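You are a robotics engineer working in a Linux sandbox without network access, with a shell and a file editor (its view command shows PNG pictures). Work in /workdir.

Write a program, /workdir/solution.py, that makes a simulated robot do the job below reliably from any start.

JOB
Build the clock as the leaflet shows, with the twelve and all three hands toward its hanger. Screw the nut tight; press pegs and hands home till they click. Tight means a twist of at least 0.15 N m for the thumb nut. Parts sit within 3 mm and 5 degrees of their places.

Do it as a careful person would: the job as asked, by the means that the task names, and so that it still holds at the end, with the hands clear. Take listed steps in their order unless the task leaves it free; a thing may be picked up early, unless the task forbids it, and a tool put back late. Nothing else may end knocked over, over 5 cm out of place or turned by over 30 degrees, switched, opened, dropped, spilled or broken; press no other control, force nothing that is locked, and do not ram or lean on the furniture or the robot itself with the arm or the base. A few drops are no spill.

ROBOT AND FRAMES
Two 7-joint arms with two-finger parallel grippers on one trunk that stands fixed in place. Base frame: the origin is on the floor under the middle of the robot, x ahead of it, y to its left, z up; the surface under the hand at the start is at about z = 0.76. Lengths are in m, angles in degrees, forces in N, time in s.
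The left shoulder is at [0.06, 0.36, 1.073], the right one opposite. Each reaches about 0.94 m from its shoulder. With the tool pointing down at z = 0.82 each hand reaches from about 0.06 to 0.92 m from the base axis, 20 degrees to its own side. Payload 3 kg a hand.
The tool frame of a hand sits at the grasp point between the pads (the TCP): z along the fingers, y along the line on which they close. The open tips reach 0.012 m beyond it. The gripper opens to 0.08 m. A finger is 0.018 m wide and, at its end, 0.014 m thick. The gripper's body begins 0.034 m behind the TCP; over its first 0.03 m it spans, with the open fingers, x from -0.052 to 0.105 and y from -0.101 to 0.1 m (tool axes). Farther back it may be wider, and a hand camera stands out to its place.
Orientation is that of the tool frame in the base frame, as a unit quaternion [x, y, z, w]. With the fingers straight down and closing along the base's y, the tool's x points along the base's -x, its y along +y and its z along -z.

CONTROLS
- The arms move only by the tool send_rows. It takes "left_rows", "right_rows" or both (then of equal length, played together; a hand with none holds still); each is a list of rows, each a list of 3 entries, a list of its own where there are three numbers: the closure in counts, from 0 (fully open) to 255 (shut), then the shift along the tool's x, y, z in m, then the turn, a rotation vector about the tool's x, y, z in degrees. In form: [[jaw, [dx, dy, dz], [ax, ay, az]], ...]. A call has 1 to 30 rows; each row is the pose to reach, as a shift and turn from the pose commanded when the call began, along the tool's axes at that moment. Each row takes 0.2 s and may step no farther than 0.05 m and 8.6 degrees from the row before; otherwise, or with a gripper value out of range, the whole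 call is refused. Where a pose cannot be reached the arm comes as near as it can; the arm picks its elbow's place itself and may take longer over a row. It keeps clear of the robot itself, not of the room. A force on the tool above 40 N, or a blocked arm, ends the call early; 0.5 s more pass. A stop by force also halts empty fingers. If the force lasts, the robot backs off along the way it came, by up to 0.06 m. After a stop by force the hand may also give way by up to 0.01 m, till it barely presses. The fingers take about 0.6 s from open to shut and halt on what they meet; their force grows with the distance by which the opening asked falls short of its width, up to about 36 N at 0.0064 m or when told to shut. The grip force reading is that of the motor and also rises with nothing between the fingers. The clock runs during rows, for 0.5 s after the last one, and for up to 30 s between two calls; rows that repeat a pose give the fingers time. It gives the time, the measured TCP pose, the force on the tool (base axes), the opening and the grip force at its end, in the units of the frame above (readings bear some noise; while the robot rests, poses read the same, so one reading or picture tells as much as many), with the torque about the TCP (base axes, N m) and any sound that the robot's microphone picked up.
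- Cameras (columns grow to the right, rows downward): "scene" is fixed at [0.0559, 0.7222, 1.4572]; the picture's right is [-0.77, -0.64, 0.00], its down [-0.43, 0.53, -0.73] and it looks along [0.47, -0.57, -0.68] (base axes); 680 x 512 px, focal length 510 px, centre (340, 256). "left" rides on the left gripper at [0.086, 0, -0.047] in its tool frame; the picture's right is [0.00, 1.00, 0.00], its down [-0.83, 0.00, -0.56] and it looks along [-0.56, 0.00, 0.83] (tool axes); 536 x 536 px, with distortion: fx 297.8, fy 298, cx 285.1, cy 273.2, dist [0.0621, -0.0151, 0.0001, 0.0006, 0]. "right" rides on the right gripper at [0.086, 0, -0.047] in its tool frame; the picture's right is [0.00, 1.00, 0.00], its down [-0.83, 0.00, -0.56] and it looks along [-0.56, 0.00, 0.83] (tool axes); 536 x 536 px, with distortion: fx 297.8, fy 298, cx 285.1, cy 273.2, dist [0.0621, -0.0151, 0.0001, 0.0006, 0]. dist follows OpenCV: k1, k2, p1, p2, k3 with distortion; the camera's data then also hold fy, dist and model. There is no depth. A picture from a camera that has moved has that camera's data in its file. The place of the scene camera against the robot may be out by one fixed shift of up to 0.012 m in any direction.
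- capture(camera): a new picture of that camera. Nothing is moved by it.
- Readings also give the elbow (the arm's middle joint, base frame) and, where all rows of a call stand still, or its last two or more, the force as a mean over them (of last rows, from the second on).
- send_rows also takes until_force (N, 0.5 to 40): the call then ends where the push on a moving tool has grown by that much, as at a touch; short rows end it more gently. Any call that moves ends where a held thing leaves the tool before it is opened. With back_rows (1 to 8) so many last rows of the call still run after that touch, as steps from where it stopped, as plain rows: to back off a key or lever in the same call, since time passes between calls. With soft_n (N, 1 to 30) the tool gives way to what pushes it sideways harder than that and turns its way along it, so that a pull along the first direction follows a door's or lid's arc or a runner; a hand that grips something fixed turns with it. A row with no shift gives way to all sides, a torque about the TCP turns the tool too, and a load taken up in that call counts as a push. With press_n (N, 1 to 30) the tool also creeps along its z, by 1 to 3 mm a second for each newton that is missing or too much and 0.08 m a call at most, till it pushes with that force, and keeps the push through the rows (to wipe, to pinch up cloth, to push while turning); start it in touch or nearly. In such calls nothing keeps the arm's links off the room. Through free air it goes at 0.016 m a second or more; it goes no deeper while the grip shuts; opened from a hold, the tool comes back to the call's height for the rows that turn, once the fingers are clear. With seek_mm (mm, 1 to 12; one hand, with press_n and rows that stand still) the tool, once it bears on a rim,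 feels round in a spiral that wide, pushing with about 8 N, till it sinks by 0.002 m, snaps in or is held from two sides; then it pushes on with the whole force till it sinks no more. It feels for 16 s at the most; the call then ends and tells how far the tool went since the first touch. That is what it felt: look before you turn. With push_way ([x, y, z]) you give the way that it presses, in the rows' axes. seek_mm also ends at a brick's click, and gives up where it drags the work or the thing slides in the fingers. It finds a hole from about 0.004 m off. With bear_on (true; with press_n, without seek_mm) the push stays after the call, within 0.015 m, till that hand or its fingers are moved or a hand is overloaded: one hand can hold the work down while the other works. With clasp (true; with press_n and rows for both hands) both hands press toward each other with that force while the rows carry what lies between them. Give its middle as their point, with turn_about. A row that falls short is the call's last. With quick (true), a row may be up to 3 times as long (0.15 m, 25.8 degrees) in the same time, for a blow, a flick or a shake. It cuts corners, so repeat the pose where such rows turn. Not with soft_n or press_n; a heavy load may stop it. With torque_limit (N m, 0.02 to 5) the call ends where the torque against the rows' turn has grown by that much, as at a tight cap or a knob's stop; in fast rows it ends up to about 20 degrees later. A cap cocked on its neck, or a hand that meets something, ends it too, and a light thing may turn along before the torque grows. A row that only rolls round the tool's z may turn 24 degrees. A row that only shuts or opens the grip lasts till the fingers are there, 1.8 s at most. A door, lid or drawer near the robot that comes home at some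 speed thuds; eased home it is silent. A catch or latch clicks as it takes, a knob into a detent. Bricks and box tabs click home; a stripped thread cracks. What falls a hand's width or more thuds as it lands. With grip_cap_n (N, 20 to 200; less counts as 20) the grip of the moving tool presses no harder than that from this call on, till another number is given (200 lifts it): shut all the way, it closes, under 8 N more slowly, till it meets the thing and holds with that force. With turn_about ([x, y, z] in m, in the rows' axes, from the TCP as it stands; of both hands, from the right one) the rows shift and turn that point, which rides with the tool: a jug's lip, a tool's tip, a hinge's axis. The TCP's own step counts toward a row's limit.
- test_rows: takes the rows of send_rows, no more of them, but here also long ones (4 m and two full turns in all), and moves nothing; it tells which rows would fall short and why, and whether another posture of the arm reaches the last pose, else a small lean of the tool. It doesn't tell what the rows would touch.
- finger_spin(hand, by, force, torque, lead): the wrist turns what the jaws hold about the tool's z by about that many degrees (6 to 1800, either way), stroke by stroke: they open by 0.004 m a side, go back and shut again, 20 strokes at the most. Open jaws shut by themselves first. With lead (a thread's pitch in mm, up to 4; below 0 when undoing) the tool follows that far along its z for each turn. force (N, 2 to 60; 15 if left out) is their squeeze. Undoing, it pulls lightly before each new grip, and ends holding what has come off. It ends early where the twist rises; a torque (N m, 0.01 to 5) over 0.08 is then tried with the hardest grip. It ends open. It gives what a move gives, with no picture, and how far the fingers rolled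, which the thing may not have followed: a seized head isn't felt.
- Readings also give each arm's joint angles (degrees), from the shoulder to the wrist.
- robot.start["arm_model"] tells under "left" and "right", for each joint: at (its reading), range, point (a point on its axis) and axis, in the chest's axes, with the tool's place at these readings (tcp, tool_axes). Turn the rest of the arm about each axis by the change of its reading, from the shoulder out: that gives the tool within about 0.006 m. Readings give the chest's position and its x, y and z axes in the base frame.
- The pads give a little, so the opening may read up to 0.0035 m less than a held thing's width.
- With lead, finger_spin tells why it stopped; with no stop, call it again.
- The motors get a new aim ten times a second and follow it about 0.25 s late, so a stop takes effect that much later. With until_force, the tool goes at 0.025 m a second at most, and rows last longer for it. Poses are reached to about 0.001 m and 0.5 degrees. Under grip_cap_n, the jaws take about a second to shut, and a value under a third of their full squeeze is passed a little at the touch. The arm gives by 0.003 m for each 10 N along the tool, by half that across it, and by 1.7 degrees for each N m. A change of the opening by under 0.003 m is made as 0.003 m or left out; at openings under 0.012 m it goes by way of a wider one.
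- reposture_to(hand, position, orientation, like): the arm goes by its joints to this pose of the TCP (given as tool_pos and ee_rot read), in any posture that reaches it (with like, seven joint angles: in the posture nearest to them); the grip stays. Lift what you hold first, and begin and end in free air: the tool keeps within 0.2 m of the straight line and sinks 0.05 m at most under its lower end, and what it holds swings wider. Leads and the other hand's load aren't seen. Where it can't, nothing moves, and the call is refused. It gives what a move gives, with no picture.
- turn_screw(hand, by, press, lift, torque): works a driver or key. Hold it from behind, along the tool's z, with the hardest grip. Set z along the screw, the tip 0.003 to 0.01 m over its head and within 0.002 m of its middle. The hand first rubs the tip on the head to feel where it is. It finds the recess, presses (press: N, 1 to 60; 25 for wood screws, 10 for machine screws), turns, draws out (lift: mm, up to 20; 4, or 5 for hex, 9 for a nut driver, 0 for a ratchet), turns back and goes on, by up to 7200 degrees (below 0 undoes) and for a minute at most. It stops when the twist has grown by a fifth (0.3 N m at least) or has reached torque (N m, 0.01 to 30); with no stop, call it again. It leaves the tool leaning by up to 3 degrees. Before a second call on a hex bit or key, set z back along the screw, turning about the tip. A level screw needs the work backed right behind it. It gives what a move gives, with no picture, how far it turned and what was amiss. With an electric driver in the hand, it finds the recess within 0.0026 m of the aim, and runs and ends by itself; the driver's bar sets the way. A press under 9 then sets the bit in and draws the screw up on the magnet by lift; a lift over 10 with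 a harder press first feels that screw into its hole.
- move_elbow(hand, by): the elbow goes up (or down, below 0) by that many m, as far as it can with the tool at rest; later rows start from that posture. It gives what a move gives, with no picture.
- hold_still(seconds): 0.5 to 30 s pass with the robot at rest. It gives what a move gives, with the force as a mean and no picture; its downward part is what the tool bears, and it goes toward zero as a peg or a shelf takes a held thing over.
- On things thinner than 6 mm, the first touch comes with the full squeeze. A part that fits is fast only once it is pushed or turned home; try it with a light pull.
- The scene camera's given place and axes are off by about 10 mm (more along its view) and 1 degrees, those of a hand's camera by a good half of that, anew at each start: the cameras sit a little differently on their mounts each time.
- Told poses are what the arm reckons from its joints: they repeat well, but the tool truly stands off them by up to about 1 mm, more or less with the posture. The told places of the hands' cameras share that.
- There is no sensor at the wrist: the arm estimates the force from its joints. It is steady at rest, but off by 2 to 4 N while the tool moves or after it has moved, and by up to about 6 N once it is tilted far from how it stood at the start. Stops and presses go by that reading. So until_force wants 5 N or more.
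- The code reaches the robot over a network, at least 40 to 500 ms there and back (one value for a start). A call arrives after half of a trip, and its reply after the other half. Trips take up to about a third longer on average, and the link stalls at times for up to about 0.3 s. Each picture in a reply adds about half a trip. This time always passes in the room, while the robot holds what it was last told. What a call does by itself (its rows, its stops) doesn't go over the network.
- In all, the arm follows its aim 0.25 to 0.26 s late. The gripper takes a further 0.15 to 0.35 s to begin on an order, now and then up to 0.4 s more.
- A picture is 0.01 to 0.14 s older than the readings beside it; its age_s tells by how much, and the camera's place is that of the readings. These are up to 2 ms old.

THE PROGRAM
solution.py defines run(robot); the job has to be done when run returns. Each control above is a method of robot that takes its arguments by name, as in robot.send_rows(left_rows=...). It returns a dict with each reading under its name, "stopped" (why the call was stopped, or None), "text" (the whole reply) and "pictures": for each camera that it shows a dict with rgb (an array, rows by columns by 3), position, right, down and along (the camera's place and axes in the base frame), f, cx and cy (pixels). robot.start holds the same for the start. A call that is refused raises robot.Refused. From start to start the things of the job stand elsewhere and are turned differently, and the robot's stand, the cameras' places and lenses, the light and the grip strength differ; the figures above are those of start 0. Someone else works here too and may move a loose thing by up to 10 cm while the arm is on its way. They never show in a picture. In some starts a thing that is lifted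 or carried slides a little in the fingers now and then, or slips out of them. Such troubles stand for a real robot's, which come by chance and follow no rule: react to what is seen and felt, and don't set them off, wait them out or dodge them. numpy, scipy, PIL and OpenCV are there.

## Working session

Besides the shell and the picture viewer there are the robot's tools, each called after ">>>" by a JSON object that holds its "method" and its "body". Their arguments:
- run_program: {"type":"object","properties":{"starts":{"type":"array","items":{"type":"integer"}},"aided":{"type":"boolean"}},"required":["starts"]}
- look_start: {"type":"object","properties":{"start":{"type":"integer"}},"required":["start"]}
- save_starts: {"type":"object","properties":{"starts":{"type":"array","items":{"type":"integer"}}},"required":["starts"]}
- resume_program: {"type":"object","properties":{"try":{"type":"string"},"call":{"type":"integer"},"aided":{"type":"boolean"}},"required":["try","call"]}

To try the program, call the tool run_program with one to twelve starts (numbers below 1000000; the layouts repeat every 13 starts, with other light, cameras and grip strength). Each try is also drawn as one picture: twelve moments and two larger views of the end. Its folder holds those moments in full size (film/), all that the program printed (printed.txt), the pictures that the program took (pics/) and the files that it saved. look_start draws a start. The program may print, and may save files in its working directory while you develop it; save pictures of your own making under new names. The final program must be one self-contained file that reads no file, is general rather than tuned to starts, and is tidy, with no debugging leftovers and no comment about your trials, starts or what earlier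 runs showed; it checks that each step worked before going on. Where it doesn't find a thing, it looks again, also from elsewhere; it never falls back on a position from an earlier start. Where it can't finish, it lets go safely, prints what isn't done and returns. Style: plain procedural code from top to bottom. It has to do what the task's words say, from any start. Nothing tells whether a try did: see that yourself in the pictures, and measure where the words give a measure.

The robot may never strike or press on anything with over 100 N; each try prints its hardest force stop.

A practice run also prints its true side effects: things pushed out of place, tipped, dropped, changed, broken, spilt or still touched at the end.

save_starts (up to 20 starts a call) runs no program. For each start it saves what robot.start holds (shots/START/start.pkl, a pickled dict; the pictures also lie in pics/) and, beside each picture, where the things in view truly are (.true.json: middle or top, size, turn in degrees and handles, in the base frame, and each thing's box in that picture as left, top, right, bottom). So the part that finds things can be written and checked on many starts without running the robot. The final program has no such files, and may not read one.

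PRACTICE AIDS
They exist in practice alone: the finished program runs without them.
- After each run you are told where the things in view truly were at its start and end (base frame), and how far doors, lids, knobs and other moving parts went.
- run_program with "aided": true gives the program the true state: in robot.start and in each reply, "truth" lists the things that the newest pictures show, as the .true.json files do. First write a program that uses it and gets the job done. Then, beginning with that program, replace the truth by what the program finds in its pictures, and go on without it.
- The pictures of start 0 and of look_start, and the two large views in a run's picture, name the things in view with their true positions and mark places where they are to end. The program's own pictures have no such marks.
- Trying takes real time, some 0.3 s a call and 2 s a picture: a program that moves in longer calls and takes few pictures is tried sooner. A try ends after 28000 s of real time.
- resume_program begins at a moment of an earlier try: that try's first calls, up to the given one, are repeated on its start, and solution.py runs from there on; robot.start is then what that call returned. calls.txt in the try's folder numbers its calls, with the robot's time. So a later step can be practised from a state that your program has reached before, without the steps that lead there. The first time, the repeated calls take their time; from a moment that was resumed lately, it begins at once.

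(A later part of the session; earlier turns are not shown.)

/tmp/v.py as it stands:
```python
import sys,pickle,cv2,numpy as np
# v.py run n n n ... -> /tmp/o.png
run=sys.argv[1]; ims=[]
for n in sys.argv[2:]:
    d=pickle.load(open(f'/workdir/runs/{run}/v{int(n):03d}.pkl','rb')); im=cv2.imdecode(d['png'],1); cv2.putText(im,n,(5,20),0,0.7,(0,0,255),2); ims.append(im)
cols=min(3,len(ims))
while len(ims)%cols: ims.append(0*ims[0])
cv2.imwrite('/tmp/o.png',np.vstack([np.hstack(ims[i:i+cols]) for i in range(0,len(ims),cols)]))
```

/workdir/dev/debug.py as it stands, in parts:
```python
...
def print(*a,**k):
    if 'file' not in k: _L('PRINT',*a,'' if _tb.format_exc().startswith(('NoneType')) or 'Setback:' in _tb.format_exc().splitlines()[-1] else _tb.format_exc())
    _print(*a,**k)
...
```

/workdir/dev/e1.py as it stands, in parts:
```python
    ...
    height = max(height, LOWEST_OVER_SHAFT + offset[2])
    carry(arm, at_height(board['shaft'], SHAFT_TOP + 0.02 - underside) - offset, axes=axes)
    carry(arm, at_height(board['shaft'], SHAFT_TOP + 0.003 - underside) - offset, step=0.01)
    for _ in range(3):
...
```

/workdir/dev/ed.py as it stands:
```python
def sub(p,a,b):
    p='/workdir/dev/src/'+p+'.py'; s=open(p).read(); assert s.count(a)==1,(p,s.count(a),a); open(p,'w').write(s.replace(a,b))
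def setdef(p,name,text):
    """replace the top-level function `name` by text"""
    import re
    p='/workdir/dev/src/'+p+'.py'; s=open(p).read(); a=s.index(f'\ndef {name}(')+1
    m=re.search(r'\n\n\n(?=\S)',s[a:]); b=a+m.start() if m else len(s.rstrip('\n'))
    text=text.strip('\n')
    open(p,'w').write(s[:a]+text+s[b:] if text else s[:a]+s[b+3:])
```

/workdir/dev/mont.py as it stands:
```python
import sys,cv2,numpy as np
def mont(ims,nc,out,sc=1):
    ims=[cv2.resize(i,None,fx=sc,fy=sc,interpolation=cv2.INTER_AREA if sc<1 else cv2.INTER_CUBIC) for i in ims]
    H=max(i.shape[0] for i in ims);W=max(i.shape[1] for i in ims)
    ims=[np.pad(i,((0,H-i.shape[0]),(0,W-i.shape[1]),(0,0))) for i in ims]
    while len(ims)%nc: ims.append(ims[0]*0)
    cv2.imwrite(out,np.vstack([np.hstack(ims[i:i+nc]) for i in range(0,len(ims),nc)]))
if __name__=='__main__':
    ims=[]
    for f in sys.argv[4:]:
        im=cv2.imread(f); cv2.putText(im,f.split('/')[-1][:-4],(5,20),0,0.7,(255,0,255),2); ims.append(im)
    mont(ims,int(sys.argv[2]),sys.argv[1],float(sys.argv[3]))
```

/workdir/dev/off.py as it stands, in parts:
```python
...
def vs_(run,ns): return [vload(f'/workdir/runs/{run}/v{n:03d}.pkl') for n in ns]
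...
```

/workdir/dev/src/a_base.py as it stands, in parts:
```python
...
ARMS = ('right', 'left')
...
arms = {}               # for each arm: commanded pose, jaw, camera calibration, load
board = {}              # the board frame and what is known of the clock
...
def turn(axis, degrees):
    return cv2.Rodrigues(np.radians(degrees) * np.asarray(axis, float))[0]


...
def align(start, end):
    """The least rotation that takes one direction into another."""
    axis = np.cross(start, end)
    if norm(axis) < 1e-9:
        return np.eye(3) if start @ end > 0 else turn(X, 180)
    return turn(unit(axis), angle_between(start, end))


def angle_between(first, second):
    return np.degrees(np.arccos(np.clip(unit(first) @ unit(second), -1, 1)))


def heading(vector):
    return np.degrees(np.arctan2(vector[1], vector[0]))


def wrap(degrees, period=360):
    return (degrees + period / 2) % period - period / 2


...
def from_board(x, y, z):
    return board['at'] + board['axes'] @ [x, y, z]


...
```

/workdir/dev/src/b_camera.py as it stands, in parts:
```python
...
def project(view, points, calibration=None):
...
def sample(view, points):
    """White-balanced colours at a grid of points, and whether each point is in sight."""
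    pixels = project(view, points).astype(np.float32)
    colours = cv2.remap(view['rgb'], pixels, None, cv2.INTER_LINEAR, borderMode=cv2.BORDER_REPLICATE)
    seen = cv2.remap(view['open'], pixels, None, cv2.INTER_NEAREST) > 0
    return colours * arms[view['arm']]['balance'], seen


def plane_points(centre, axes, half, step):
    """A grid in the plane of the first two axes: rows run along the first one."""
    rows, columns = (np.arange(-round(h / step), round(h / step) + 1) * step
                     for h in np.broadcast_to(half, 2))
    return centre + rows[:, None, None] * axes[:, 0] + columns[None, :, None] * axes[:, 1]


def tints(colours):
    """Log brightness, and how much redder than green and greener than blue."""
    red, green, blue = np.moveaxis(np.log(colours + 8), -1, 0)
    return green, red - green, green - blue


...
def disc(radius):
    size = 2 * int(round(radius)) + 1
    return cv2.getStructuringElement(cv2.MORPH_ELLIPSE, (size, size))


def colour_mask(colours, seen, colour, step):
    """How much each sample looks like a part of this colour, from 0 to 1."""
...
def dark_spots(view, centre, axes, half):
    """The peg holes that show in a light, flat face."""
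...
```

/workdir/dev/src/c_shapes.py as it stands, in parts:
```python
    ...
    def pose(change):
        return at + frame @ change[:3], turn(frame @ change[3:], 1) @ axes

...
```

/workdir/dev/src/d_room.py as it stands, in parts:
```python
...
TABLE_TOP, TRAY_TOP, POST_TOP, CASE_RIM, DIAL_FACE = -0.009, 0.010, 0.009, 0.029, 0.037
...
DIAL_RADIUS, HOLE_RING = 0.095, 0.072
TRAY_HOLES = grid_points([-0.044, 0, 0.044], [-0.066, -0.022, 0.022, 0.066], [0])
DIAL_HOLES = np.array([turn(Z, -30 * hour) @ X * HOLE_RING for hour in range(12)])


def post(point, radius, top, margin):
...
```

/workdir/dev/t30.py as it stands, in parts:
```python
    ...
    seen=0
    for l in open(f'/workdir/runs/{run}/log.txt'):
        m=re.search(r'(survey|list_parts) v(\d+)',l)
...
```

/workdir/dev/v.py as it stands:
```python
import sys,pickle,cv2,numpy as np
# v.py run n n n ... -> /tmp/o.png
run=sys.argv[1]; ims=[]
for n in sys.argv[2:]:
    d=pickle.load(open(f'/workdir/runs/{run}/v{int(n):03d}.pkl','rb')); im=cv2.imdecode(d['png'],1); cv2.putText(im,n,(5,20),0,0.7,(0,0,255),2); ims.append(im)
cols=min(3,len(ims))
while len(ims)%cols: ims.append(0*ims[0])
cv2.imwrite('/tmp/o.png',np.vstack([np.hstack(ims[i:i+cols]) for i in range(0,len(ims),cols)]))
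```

View /workdir/runs/039_start142/film.png

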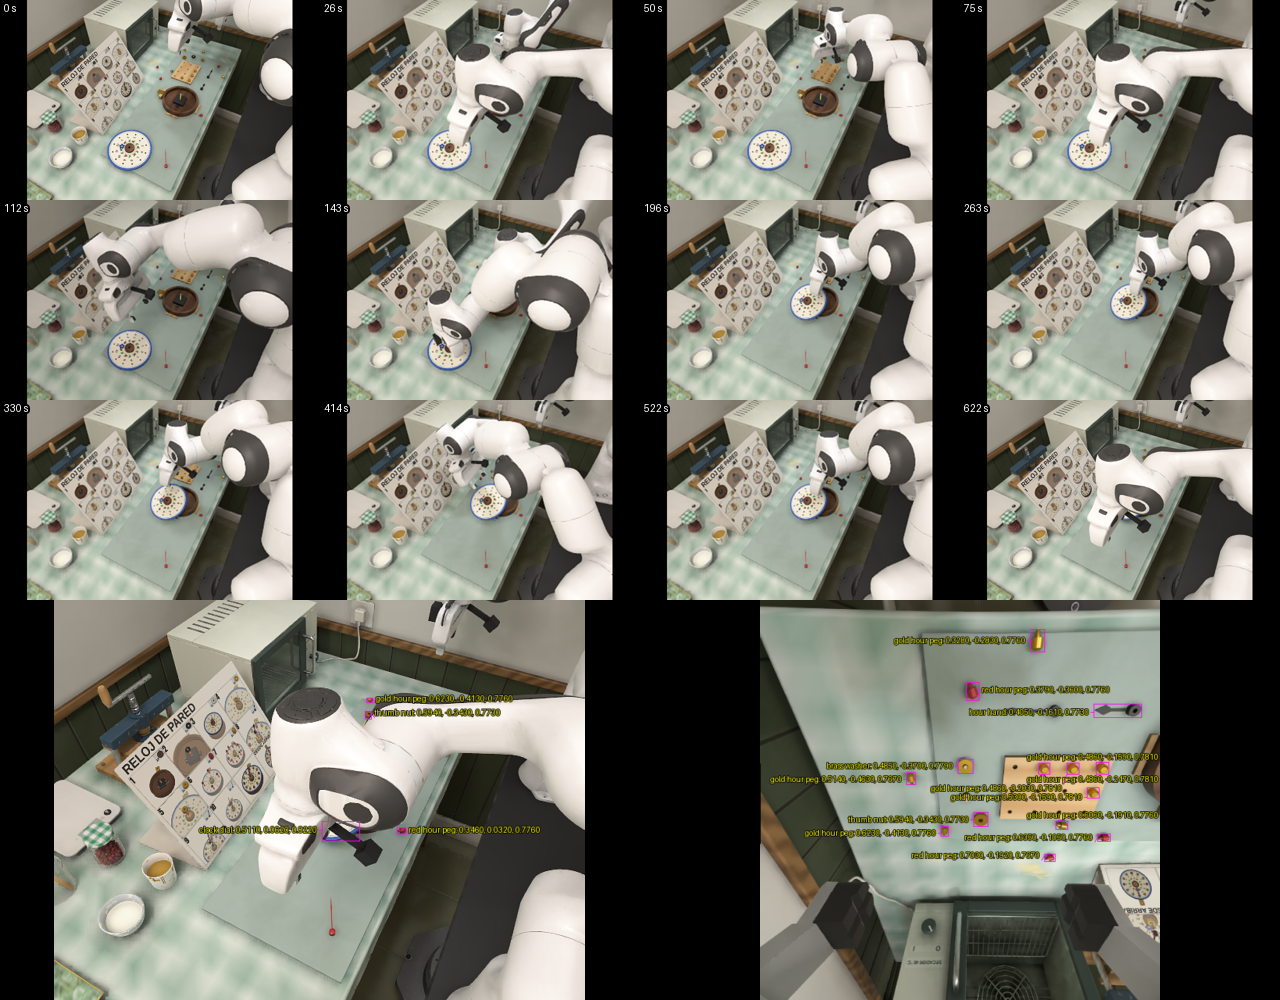

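```bash
cd /workdir/dev; python v.py 039_start142 30 31 32 36 37 38; python - <<'E'
exec(open('off.py').read())
v=vs_('039_start142',[31])[0]; print([t for t in v['truth'] if 'dial' in t['name']], board['at'], board['shaft'])
v=vs_('039_start142',[34])[0]; print([p for p in parts if p['kind']=='dial'])
E
grep -n "fit_holes\|measure_dial\|spot_rim\|flower_heading\|dark_spots" src/*.py
```

```text
[{'name': 'clock dial', 'centre': [0.511, 0.062, 0.822], 'size': [0.19, 0.19, 0.018], 'yaw': -83.0, 'tilt': 28, 'foot_top_z': [0.751, 0.893]}] [ 0.5299 -0.2247  0.769 ] [0.4696 0.0006 0.7692]
[{'kind': 'dial', 'at': array([0.5199, 0.0273, 0.782 ]), 'axes': array([[1., 0., 0.],
       [0., 1., 0.],
       [0., 0., 1.]]), 'twelve known': False}]
src/b_camera.py:143:def dark_spots(view, centre, axes, half):
src/e_find.py:68:def fit_holes(views, pattern, at, yaw, slack, tolerance, calibration=None):
src/e_find.py:83:        spots = np.reshape(dark_spots(view, at, turn(Z, yaw), half), (-1, 3))
src/e_find.py:122:        at, yaw, state['calibration'], count = fit_holes(
src/e_find.py:190:def flower_heading(views, face, yaw):
src/e_find.py:205:def measure_dial(views, face, expected=None):
src/e_find.py:211:    spots = [spot - face for view in views for spot in dark_spots(view, face, np.eye(3), 0.09)]
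src/e_find.py:215:        face, yaw, _, count = fit_holes(views, DIAL_HOLES, face, yaw, [0.02, 0.02, 0.005, 20], tolerance)
src/e_find.py:216:    twelve = flower_heading(views, face, yaw)
src/e_find.py:222:def spot_rim(views):
src/e_find.py:419:    face = None if 'dial' in board['fitted'] else spot_rim(views)
src/e_find.py:421:        pose = measure_dial(views, face)
src/f_grip.py:189:            pose = view and measure_dial([view], face)
src/f_grip.py:199:    face = spot_rim(views[:1])
src/f_grip.py:201:    pose = face is not None and measure_dial(
src/g_steps.py:32:        pose = measure_dial(views, shaft + DIAL_FACE * Z, heading(board['hanger']))
src/g_steps.py:61:        face, twelve, _, count = fit_holes([view], DIAL_HOLES, face, twelve, [0.002, 0.001, 0.001, 10], tolerance)
src/g_steps.py:268:        pose = view and measure_dial([view], board['face'], board['twelve'])
src/g_steps.py:329:        face, twelve, _, count = fit_holes([view], open_holes, face, twelve, [0.003, 0.003, 0.00002, 1], tolerance)
src/g_steps.py:413:    hole = next((spot for spot in dark_spots(view, hole_at(hour), np.eye(3), 0.009)
```

View /tmp/o.png

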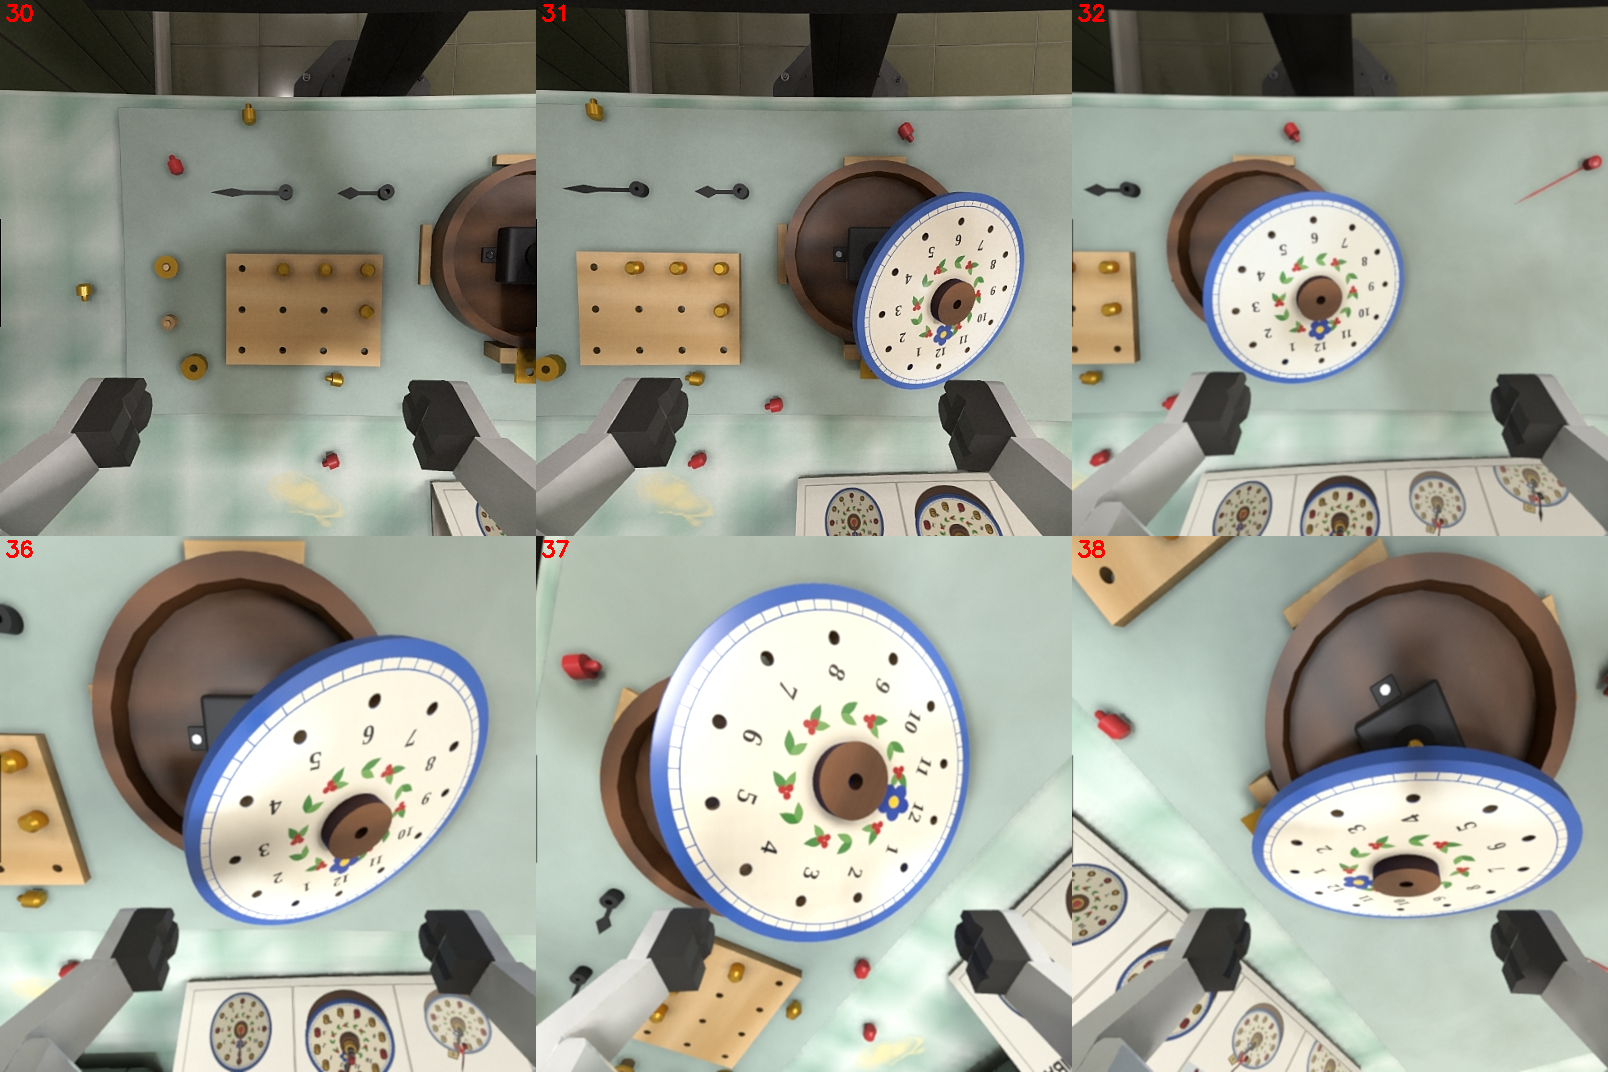

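```bash
cd /workdir/dev; python - <<'E'
exec(open('ed.py').read())
setdef('e_find','fit_holes','''
def fit_holes(views, pattern, at, axes, slack, tolerances, calibration=()):
    """Fit a flat pattern of holes to the dark spots in the views, more strictly round by round.

    `slack` tells how far it may shift and turn; where it is 0 the pose is held. With a calibration,
    that of the camera is fitted too. Returns the pose, the calibration and how many spots agree.
    """
    slack = np.r_[np.maximum(slack, [2e-5] * 3 + [0.02] * 3), ([0.02] * 3 + [2] * 3)[:len(calibration)]]

    def holes(change):
        return pattern @ (turn(change[3:6], 1) @ axes).T + at + change[:3]

    def residuals(change):
        trial = calibration + change[6:] if len(calibration) else None
        return np.concatenate([(project(view, holes(change)[which], trial) - seen).ravel() * 2
                               for view, seen, which in pixels] + [change / slack])

    for tolerance in tolerances:
        pixels = []
        for view in views:
            half = np.abs(pattern[:, :2]).max(0) + tolerance + 0.008
            spots = np.reshape(dark_spots(view, at, axes, half), (-1, 3))
            apart = norm(spots[:, None] - holes(0 * slack), axis=2)
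            near = apart.min(1) < tolerance
            pixels.append((view, project(view, spots[near]), apart.argmin(1)[near]))
        fit = least_squares(residuals, 0 * slack, loss='soft_l1', x_scale=slack)
        at, axes, calibration = at + fit.x[:3], turn(fit.x[3:6], 1) @ axes, calibration + fit.x[6:]
    misses = norm(fit.fun[:-len(slack)].reshape(-1, 2), axis=1) / 2
    return at, axes, calibration, int(np.sum(misses < 2))
''')
E
sed -n 95,135p src/e_find.py
```

```text
    return at, axes, calibration, int(np.sum(misses < 2))


def calibrate(arm):
    """Find how the camera sits on the hand, from the tray's holes seen from several sides.

    The first arm fixes the board frame; the other one's readings are shifted to agree with it.
    """
    state, views, offsets = arms[arm], [], []
    set_opening(arm, FULL_OPENING)
    for aside, yaw, pitch, distance in ((0.13, 0, 25, 0.24), (-0.13, 0, 25, 0.24), (0, -35, 10, 0.16),
                                        (0, 10, -5, 0.15), (0, 45, 32, 0.17), (0, 80, 0, 0.15), (0, 115, 22, 0.17)):
        target = from_board(0, aside if arm == ARMS[0] else max(aside, 0), TRAY_TOP)
        view = look_from(arm, [view_pose(target, distance, -SIDE[arm] * (yaw + extra), lean)
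                               for extra in (0, 20, -20) for lean in (pitch, pitch / 2, 0)])
        if view:
            views.append(view)
            offsets.append(view['at'] - tool_pose(arm)[0])
    if len(views) < 4:
        raise Setback(f'the {arm} arm cannot look at the tray from enough sides')
    offset = np.mean(offsets, axis=0)
    for view in views:
        view['at'] = view['at'] - offset
    balance_white(views, plane_points(from_board(-0.13, -0.02, 0), board['axes'], (0.055, 0.14), 0.003))
    at, yaw = from_board(0, 0, TRAY_TOP), heading(board['axes'][:, 0])
    slack = [0.03, 0.03, 0.00002, 10 if arm == ARMS[0] else 0.02]
    for tolerance in (0.021, 0.008, 0.002):
        at, yaw, state['calibration'], count = fit_holes(
            views, TRAY_HOLES, at, yaw, slack, tolerance, state['calibration'])
    if count < 4 * len(views):
        raise Setback(f'the {arm} camera does not make out the holes of the tray')
    if arm == ARMS[0]:
        board.update(at=at - TRAY_TOP * Z, axes=turn(Z, yaw))
    state['offset'] = state['offset'] + offset + level(at - board['at'])


# ---------------------------------------------------------------- finding the clock

def shaft_shape():
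    """The shaft and what there is of gold round it at this stage, from the mat's level up."""
    fitted = board['fitted']
```

```bash
cd /workdir/dev; python - <<'E'
exec(open('ed.py').read())
setdef('e_find','fit_holes','''
def fit_holes(views, pattern, at, axes, slack, tolerances, calibration=()):
    """Fit a flat pattern of holes to the dark spots in the views, more strictly round by round.

    `slack` tells how far it may shift and turn; where it is 0 the pose is held. With a calibration,
    that of the camera is fitted too. Returns the pose, the calibration and how many spots agree.
    """
    slack = np.r_[slack, [0.02, 0.02, 0.02, 2, 2, 2][:len(calibration)]]

    def holes(change):
        return pattern @ (turn(change[3:6], 1) @ axes).T + at + change[:3]

    def residuals(shares):
        change = shares * slack
        trial = calibration + change[6:] if len(calibration) else None
        return np.concatenate([(project(view, holes(change)[which], trial) - seen).ravel() * 2
                               for view, seen, which in pixels] + [shares])

    for tolerance in tolerances:
        pixels, half = [], np.abs(pattern[:, :2]).max(0) + tolerance + 0.008
        for view in views:
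            spots = np.reshape(dark_spots(view, at, axes, half), (-1, 3))
            apart = norm(spots[:, None] - holes(0 * slack), axis=2)
            near = apart.min(1) < tolerance
            pixels.append((view, project(view, spots[near]), apart.argmin(1)[near]))
        fit = least_squares(residuals, 0 * slack, loss='soft_l1')
        change = fit.x * slack
        at, axes, calibration = at + change[:3], turn(change[3:6], 1) @ axes, calibration + change[6:]
    misses = norm(fit.fun[:-len(slack)].reshape(-1, 2), axis=1) / 2
    return at, axes, calibration, int(np.sum(misses < 2))
''')
sub('e_find','''    at, yaw = from_board(0, 0, TRAY_TOP), heading(board['axes'][:, 0])
    slack = [0.03, 0.03, 0.00002, 10 if arm == ARMS[0] else 0.02]
    for tolerance in (0.021, 0.008, 0.002):
        at, yaw, state['calibration'], count = fit_holes(
            views, TRAY_HOLES, at, yaw, slack, tolerance, state['calibration'])
''','''    at, axes, slack = from_board(0, 0, TRAY_TOP), board['axes'], [0.03, 0.03, 0, 0, 0, 10 * (arm == ARMS[0])]
    for tolerance in (0.021, 0.008, 0.002):
        at, axes, state['calibration'], count = fit_holes(
            views, TRAY_HOLES, at, axes, slack, [tolerance], state['calibration'])
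''')
sub('e_find',"axes=turn(Z, yaw))\n    state['offset']","axes=axes)\n    state['offset']")
setdef('e_find','flower_heading','''
def flower_turn(views, face, axes):
    """By how many degrees, in whole hours, the blue flower is from the x axis; None if glare hides it."""
    turns = np.arange(0, 360, 30)
    points = np.concatenate([plane_points(face + axes @ turn(Z, way) @ X * 0.038, axes, 0.008, 0.001)
                             for way in turns])
    blueness = np.zeros(12)
    for view in views:
        colours, seen = sample(view, points)
        tint = np.where(seen, -tints(colours)[2], np.nan).reshape(12, -1).mean(1)
        if np.isfinite(tint).sum() > 3:
            blueness = np.fmax(blueness, tint - np.nanpercentile(tint, 70))
    second, first = np.sort(blueness)[-2:]
    return turns[blueness.argmax()] if first > max(0.12, second + 0.07) else None
''')
setdef('e_find','measure_dial','''
def measure_dial(views, face, axes, twelve_known, may_lean=False):
    """The dial's pose from a rough pose of its face, or None.

    The holes give its heading but for whole hours. The flower tells the twelve, unless that is
    known to lie along the given x axis.
    """
    spots = [(spot - face) @ axes for view in views for spot in dark_spots(view, face, axes, 0.09)]
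    phases = [np.exp(12j * np.radians(heading(spot))) for spot in spots if abs(norm(spot) - HOLE_RING) < 0.012]
    yaw = np.angle(np.sum(phases), deg=True) / 12
    slack = [0.02, 0.02, 0.005, 5 * may_lean, 5 * may_lean, 20]
    face, fitted, _, count = fit_holes(views, DIAL_HOLES, face, axes @ turn(Z, yaw), slack, (0.016, 0.003))
    twelve = flower_turn(views, face, fitted)
    if twelve is None and twelve_known and abs(heading(fitted[:, 0] @ axes)) < 6:
        twelve = 0
    if count < 6 or twelve is None:
        return None
    if angle_between(fitted[:, 2], Z) < 2:
        fitted = align(fitted[:, 2], Z) @ fitted
    return face + 0.005 * fitted[:, 2], fitted @ turn(Z, twelve)
''')
setdef('e_find','spot_rim','''
def spot_dial(views):
    """A rough pose of the loose dial's face, by its blue rim; or None. It may lean on something."""
    step = 0.002
    points = plane_points(from_board(0, 0.25, 0.008), board['axes'], (0.35, 0.7), step)
    ring = disc(0.096 / step) - np.pad(disc(0.086 / step), 5)
    blue = np.max([colour_mask(*sample(view, points), 'blue', step) for view in views], axis=0)
    share = cv2.filter2D(blue, -1, ring / np.float32(ring.sum()), borderType=cv2.BORDER_CONSTANT)
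    middle = points[np.unravel_index(share.argmax(), share.shape)]
    gaps = []       # for each pixel, how far it is from the middle of a blue band
    for view in views:
        blue = np.uint8(colour_mask(view['rgb'] * arms[view['arm']]['balance'], view['open'], 'blue', step) > 0.5)
        outside, inside = (cv2.distanceTransform(mask, cv2.DIST_L2, 5) for mask in (1 - blue, blue))
        gaps.append(np.where(view['open'], np.maximum(outside - inside + 3, 0), 10))

    def misses(pose):
        rim = DIAL_RIM @ turn([*pose[3:], 0], 1).T + pose[:3]
        return np.concatenate([ndimage.map_coordinates(gap, project(view, rim).T[::-1], order=1, cval=10)
                               for view, gap in zip(views, gaps)] + [pose[3:] / 10])

    starts = [np.r_[middle, 0, 0]] + [np.r_[middle + 0.04 * (way + Z), 20 * np.cross(Z, way)[:2] * sign]
                                      for way in (X, Y, -X, -Y) for sign in (-1, 1)]
    fit = min((least_squares(misses, start, loss='cauchy', f_scale=6, x_scale=[0.01] * 3 + [5] * 2)
               for start in starts), key=lambda fit: fit.cost)
    return (fit.x[:3], turn([*fit.x[3:], 0], 1)) if np.sum(fit.fun < 4) > len(DIAL_RIM) / 3 else None
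''')
sub('d_room','''DIAL_HOLES = np.array([turn(Z, -30 * hour) @ X * HOLE_RING for hour in range(12)])
''','''DIAL_HOLES = np.array([turn(Z, -30 * hour) @ X * HOLE_RING for hour in range(12)])
DIAL_RIM = np.array([turn(Z, bearing) @ X * 0.0915 for bearing in range(0, 360, 6)])
''')
E
cat > t32.py <<'E'
exec(open('off.py').read())
import re
def rep(tag,vs):
    t0=time.process_time(); r=spot_dial(vs); T=[t for v in vs for t in v['truth'] if 'clock dial' in t['name']]
    if not T: print(tag,'no truth',r); return
    t=T[-1]
    if not r: print(tag,'NONE'); return
    p=measure_dial(vs,*r,False,True)
    f=lambda at,ax,d: f"e{((at-d*ax[:,2]-t['centre'])*1000).round(1)} tilt{angle_between(ax[:,2],Z):.1f}"
    print(tag,'rim',f(*r,-0.001),'| holes',p and f(*p,0.004)+f" yaw{wrap(heading(p[1][:,0])-90-t['yaw']):.1f}",'true tilt',t['tilt'],'%.1fc'%(time.process_time()-t0))
if sys.argv[1]=='x':
    rep('survey',vs_('039_start142',range(29,34)))
    for n in (31,32,36,37,38,39,40,41): rep(n,vs_('039_start142',[n]))
else:
  for run in sys.argv[1:]:
    rep(run+' s',vs_(run,range(16,21)))
    ns=[int(x) for x in re.findall(r'look_again_at_dial v(\d+)',open(f'/workdir/runs/{run}/log.txt').read())][:2]
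    if ns: rep('   far',vs_(run,ns[:1])); rep('   both',vs_(run,ns))
E
python t32.py x; python t32.py 039_start1{37,38,39,40,41,43,44,45,46,47,48}
```

```text
survey rim e[-1.   0.9  0.1] tilt27.6 | holes e[-0.   0.6  1.3] tilt28.7 yaw-6.6 true tilt 28 1.0c
31 rim e[  85.7   -7.5 -509.2] tilt80.9 | holes None true tilt 28 0.2c
32 rim e[-19.3 -13.6   0.9] tilt25.9 | holes None true tilt 28 0.2c
36 rim e[ 3423.6  -855.3 -3596.7] tilt134.5 | holes None true tilt 28 0.2c
37 rim e[ 1127.5  -554.  -1464. ] tilt56.3 | holes None true tilt 28 0.2c
38 rim e[ -888.4  1413.9 -3025.9] tilt0.0 | holes None true tilt 28 0.2c
39 rim e[ 11996.6  -2606.1 -53526.4] tilt0.0 | holes None true tilt 28 0.2c
40 rim e[ 2.5 -1.5  0.9] tilt27.7 | holes e[1.1 0.7 0.9] tilt28.5 yaw-6.5 true tilt 28 0.2c
41 rim e[  24.    46.5 -309.9] tilt98.0 | holes None true tilt 28 0.2c
039_start137 s rim e[-0.5 -2.3  0.5] tilt4.2 | holes None true tilt 0 0.6c
   far rim e[ 2.  -1.5 -1.5] tilt0.3 | holes e[-0.3 -0.3  1.3] tilt0.0 yaw-0.3 true tilt 0 0.2c
   both rim e[ 1.9 -1.   0.5] tilt0.4 | holes e[ 0.5 -0.6  1.3] tilt0.0 yaw-0.3 true tilt 0 0.3c
039_start138 s rim e[ 0.  -2.3  0.2] tilt2.6 | holes e[-0.3 -0.4  1.9] tilt0.0 yaw-0.0 true tilt 0 0.7c
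   far rim e[  0.1 -11.5   5.7] tilt15.1 | holes None true tilt 0 0.2c
   both rim e[ 1.3 -1.5 -0.1] tilt0.2 | holes e[-0.3 -0.7  1.3] tilt0.0 yaw-0.1 true tilt 0 0.3c
039_start139 s rim e[ 0.4 -1.3 -1. ] tilt1.0 | holes e[-0.2  0.   0.9] tilt0.0 yaw-0.1 true tilt 0 0.8c
   far rim e[  569.5   -34.  -1267.8] tilt110.5 | holes None true tilt 0 0.2c
   both rim e[ 0.6 -0.4  0.9] tilt0.1 | holes e[-0.1 -0.   1.2] tilt0.0 yaw-0.0 true tilt 0 0.3c
039_start140 s rim e[ 0.1 -2.2 -0.3] tilt2.1 | holes e[ 0.1 -0.6  0.6] tilt0.0 yaw-0.2 true tilt 0 0.8c
   far rim e[ 0.1 10.8  3.8] tilt16.2 | holes e[-0.3 -0.5  1.2] tilt0.0 yaw-0.2 true tilt 0 0.2c
   both rim e[ 1.7  0.2 -0.2] tilt0.7 | holes e[ 0.1 -0.2  0.9] tilt0.0 yaw-0.2 true tilt 0 0.3c
039_start141 s rim e[ 1.2 -0.4  1.5] tilt1.8 | holes e[0.3 0.2 1.2] tilt0.0 yaw-0.2 true tilt 0 0.7c
   far rim e[ 4.  -4.   5.2] tilt7.7 | holes e[-0.1  0.2  1.2] tilt0.0 yaw119.9 true tilt 0 0.2c
   both rim e[-0.4 -0.7  1.5] tilt0.4 | holes e[0.4 0.3 1.2] tilt0.0 yaw-0.1 true tilt 0 0.3c
039_start143 s rim e[-0.5 -2.  -0.3] tilt3.7 | holes e[ 0.3 -0.4  0.9] tilt0.0 yaw-0.0 true tilt 0 0.8c
   far rim e[ 1459.6  2159.9 -6527.6] tilt64.3 | holes None true tilt 0 0.2c
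   both rim e[ 380.5  -71.4 -827.6] tilt112.5 | holes None true tilt 0 0.4c
039_start144 s rim e[ 0.4 -2.3 -0.6] tilt4.6 | holes e[ 0.9 -0.5  0.8] tilt0.0 yaw-0.1 true tilt 0 0.7c
   far rim e[ 0.8 -0.5  0.9] tilt0.3 | holes e[ 0.7 -0.1  0.6] tilt0.0 yaw-0.1 true tilt 0 0.2c
   both rim e[ 2.1 -2.   0.1] tilt0.3 | holes e[ 0.4 -0.3  1. ] tilt0.0 yaw-0.1 true tilt 0 0.3c
039_start145 s NONE
   far rim e[ 2.3 -0.4 -1.9] tilt0.4 | holes e[-0.3  0.3  0.9] tilt0.0 yaw-0.5 true tilt 0 0.2c
   both rim e[ 0.9 -1.  -0.4] tilt1.2 | holes e[-0.1  0.1  1.1] tilt0.0 yaw-0.5 true tilt 0 0.3c
039_start146 s rim e[ 1.7 -4.   6.1] tilt8.7 | holes e[ 0.6 -0.3  0.7] tilt0.0 yaw-0.5 true tilt 0 0.8c
   far rim e[  174.9   329.  -2618.3] tilt39.6 | holes None true tilt 0 0.2c
   both rim e[0.3 0.7 0.5] tilt0.2 | holes e[ 0.2 -0.2  1. ] tilt0.0 yaw-0.5 true tilt 0 0.3c
039_start147 s rim e[ 0.5 -1.   1.5] tilt1.6 | holes e[-0.8 -0.7  1.1] tilt0.0 yaw-0.0 true tilt 0 0.7c
   far rim e[ 3.4 -4.1 -3.9] tilt3.4 | holes e[-1.  -0.1  1.1] tilt0.0 yaw-0.0 true tilt 0 0.2c
   both rim e[-0.9 -2.   0.3] tilt0.5 | holes e[-0.4 -0.5  1.2] tilt0.0 yaw-0.0 true tilt 0 0.3c
039_start148 s rim e[ 1.  -2.2  1.8] tilt5.0 | holes e[ 0.  -0.3  0.8] tilt0.0 yaw-0.1 true tilt 0 0.8c
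   far rim e[ -4.2 -10.2   7.3] tilt16.3 | holes None true tilt 0 0.2c
   both rim e[-1.3 -4.2  0.3] tilt2.7 | holes e[-0.3 -0.1  1.2] tilt0.0 yaw-0.0 true tilt 0 0.3c
```

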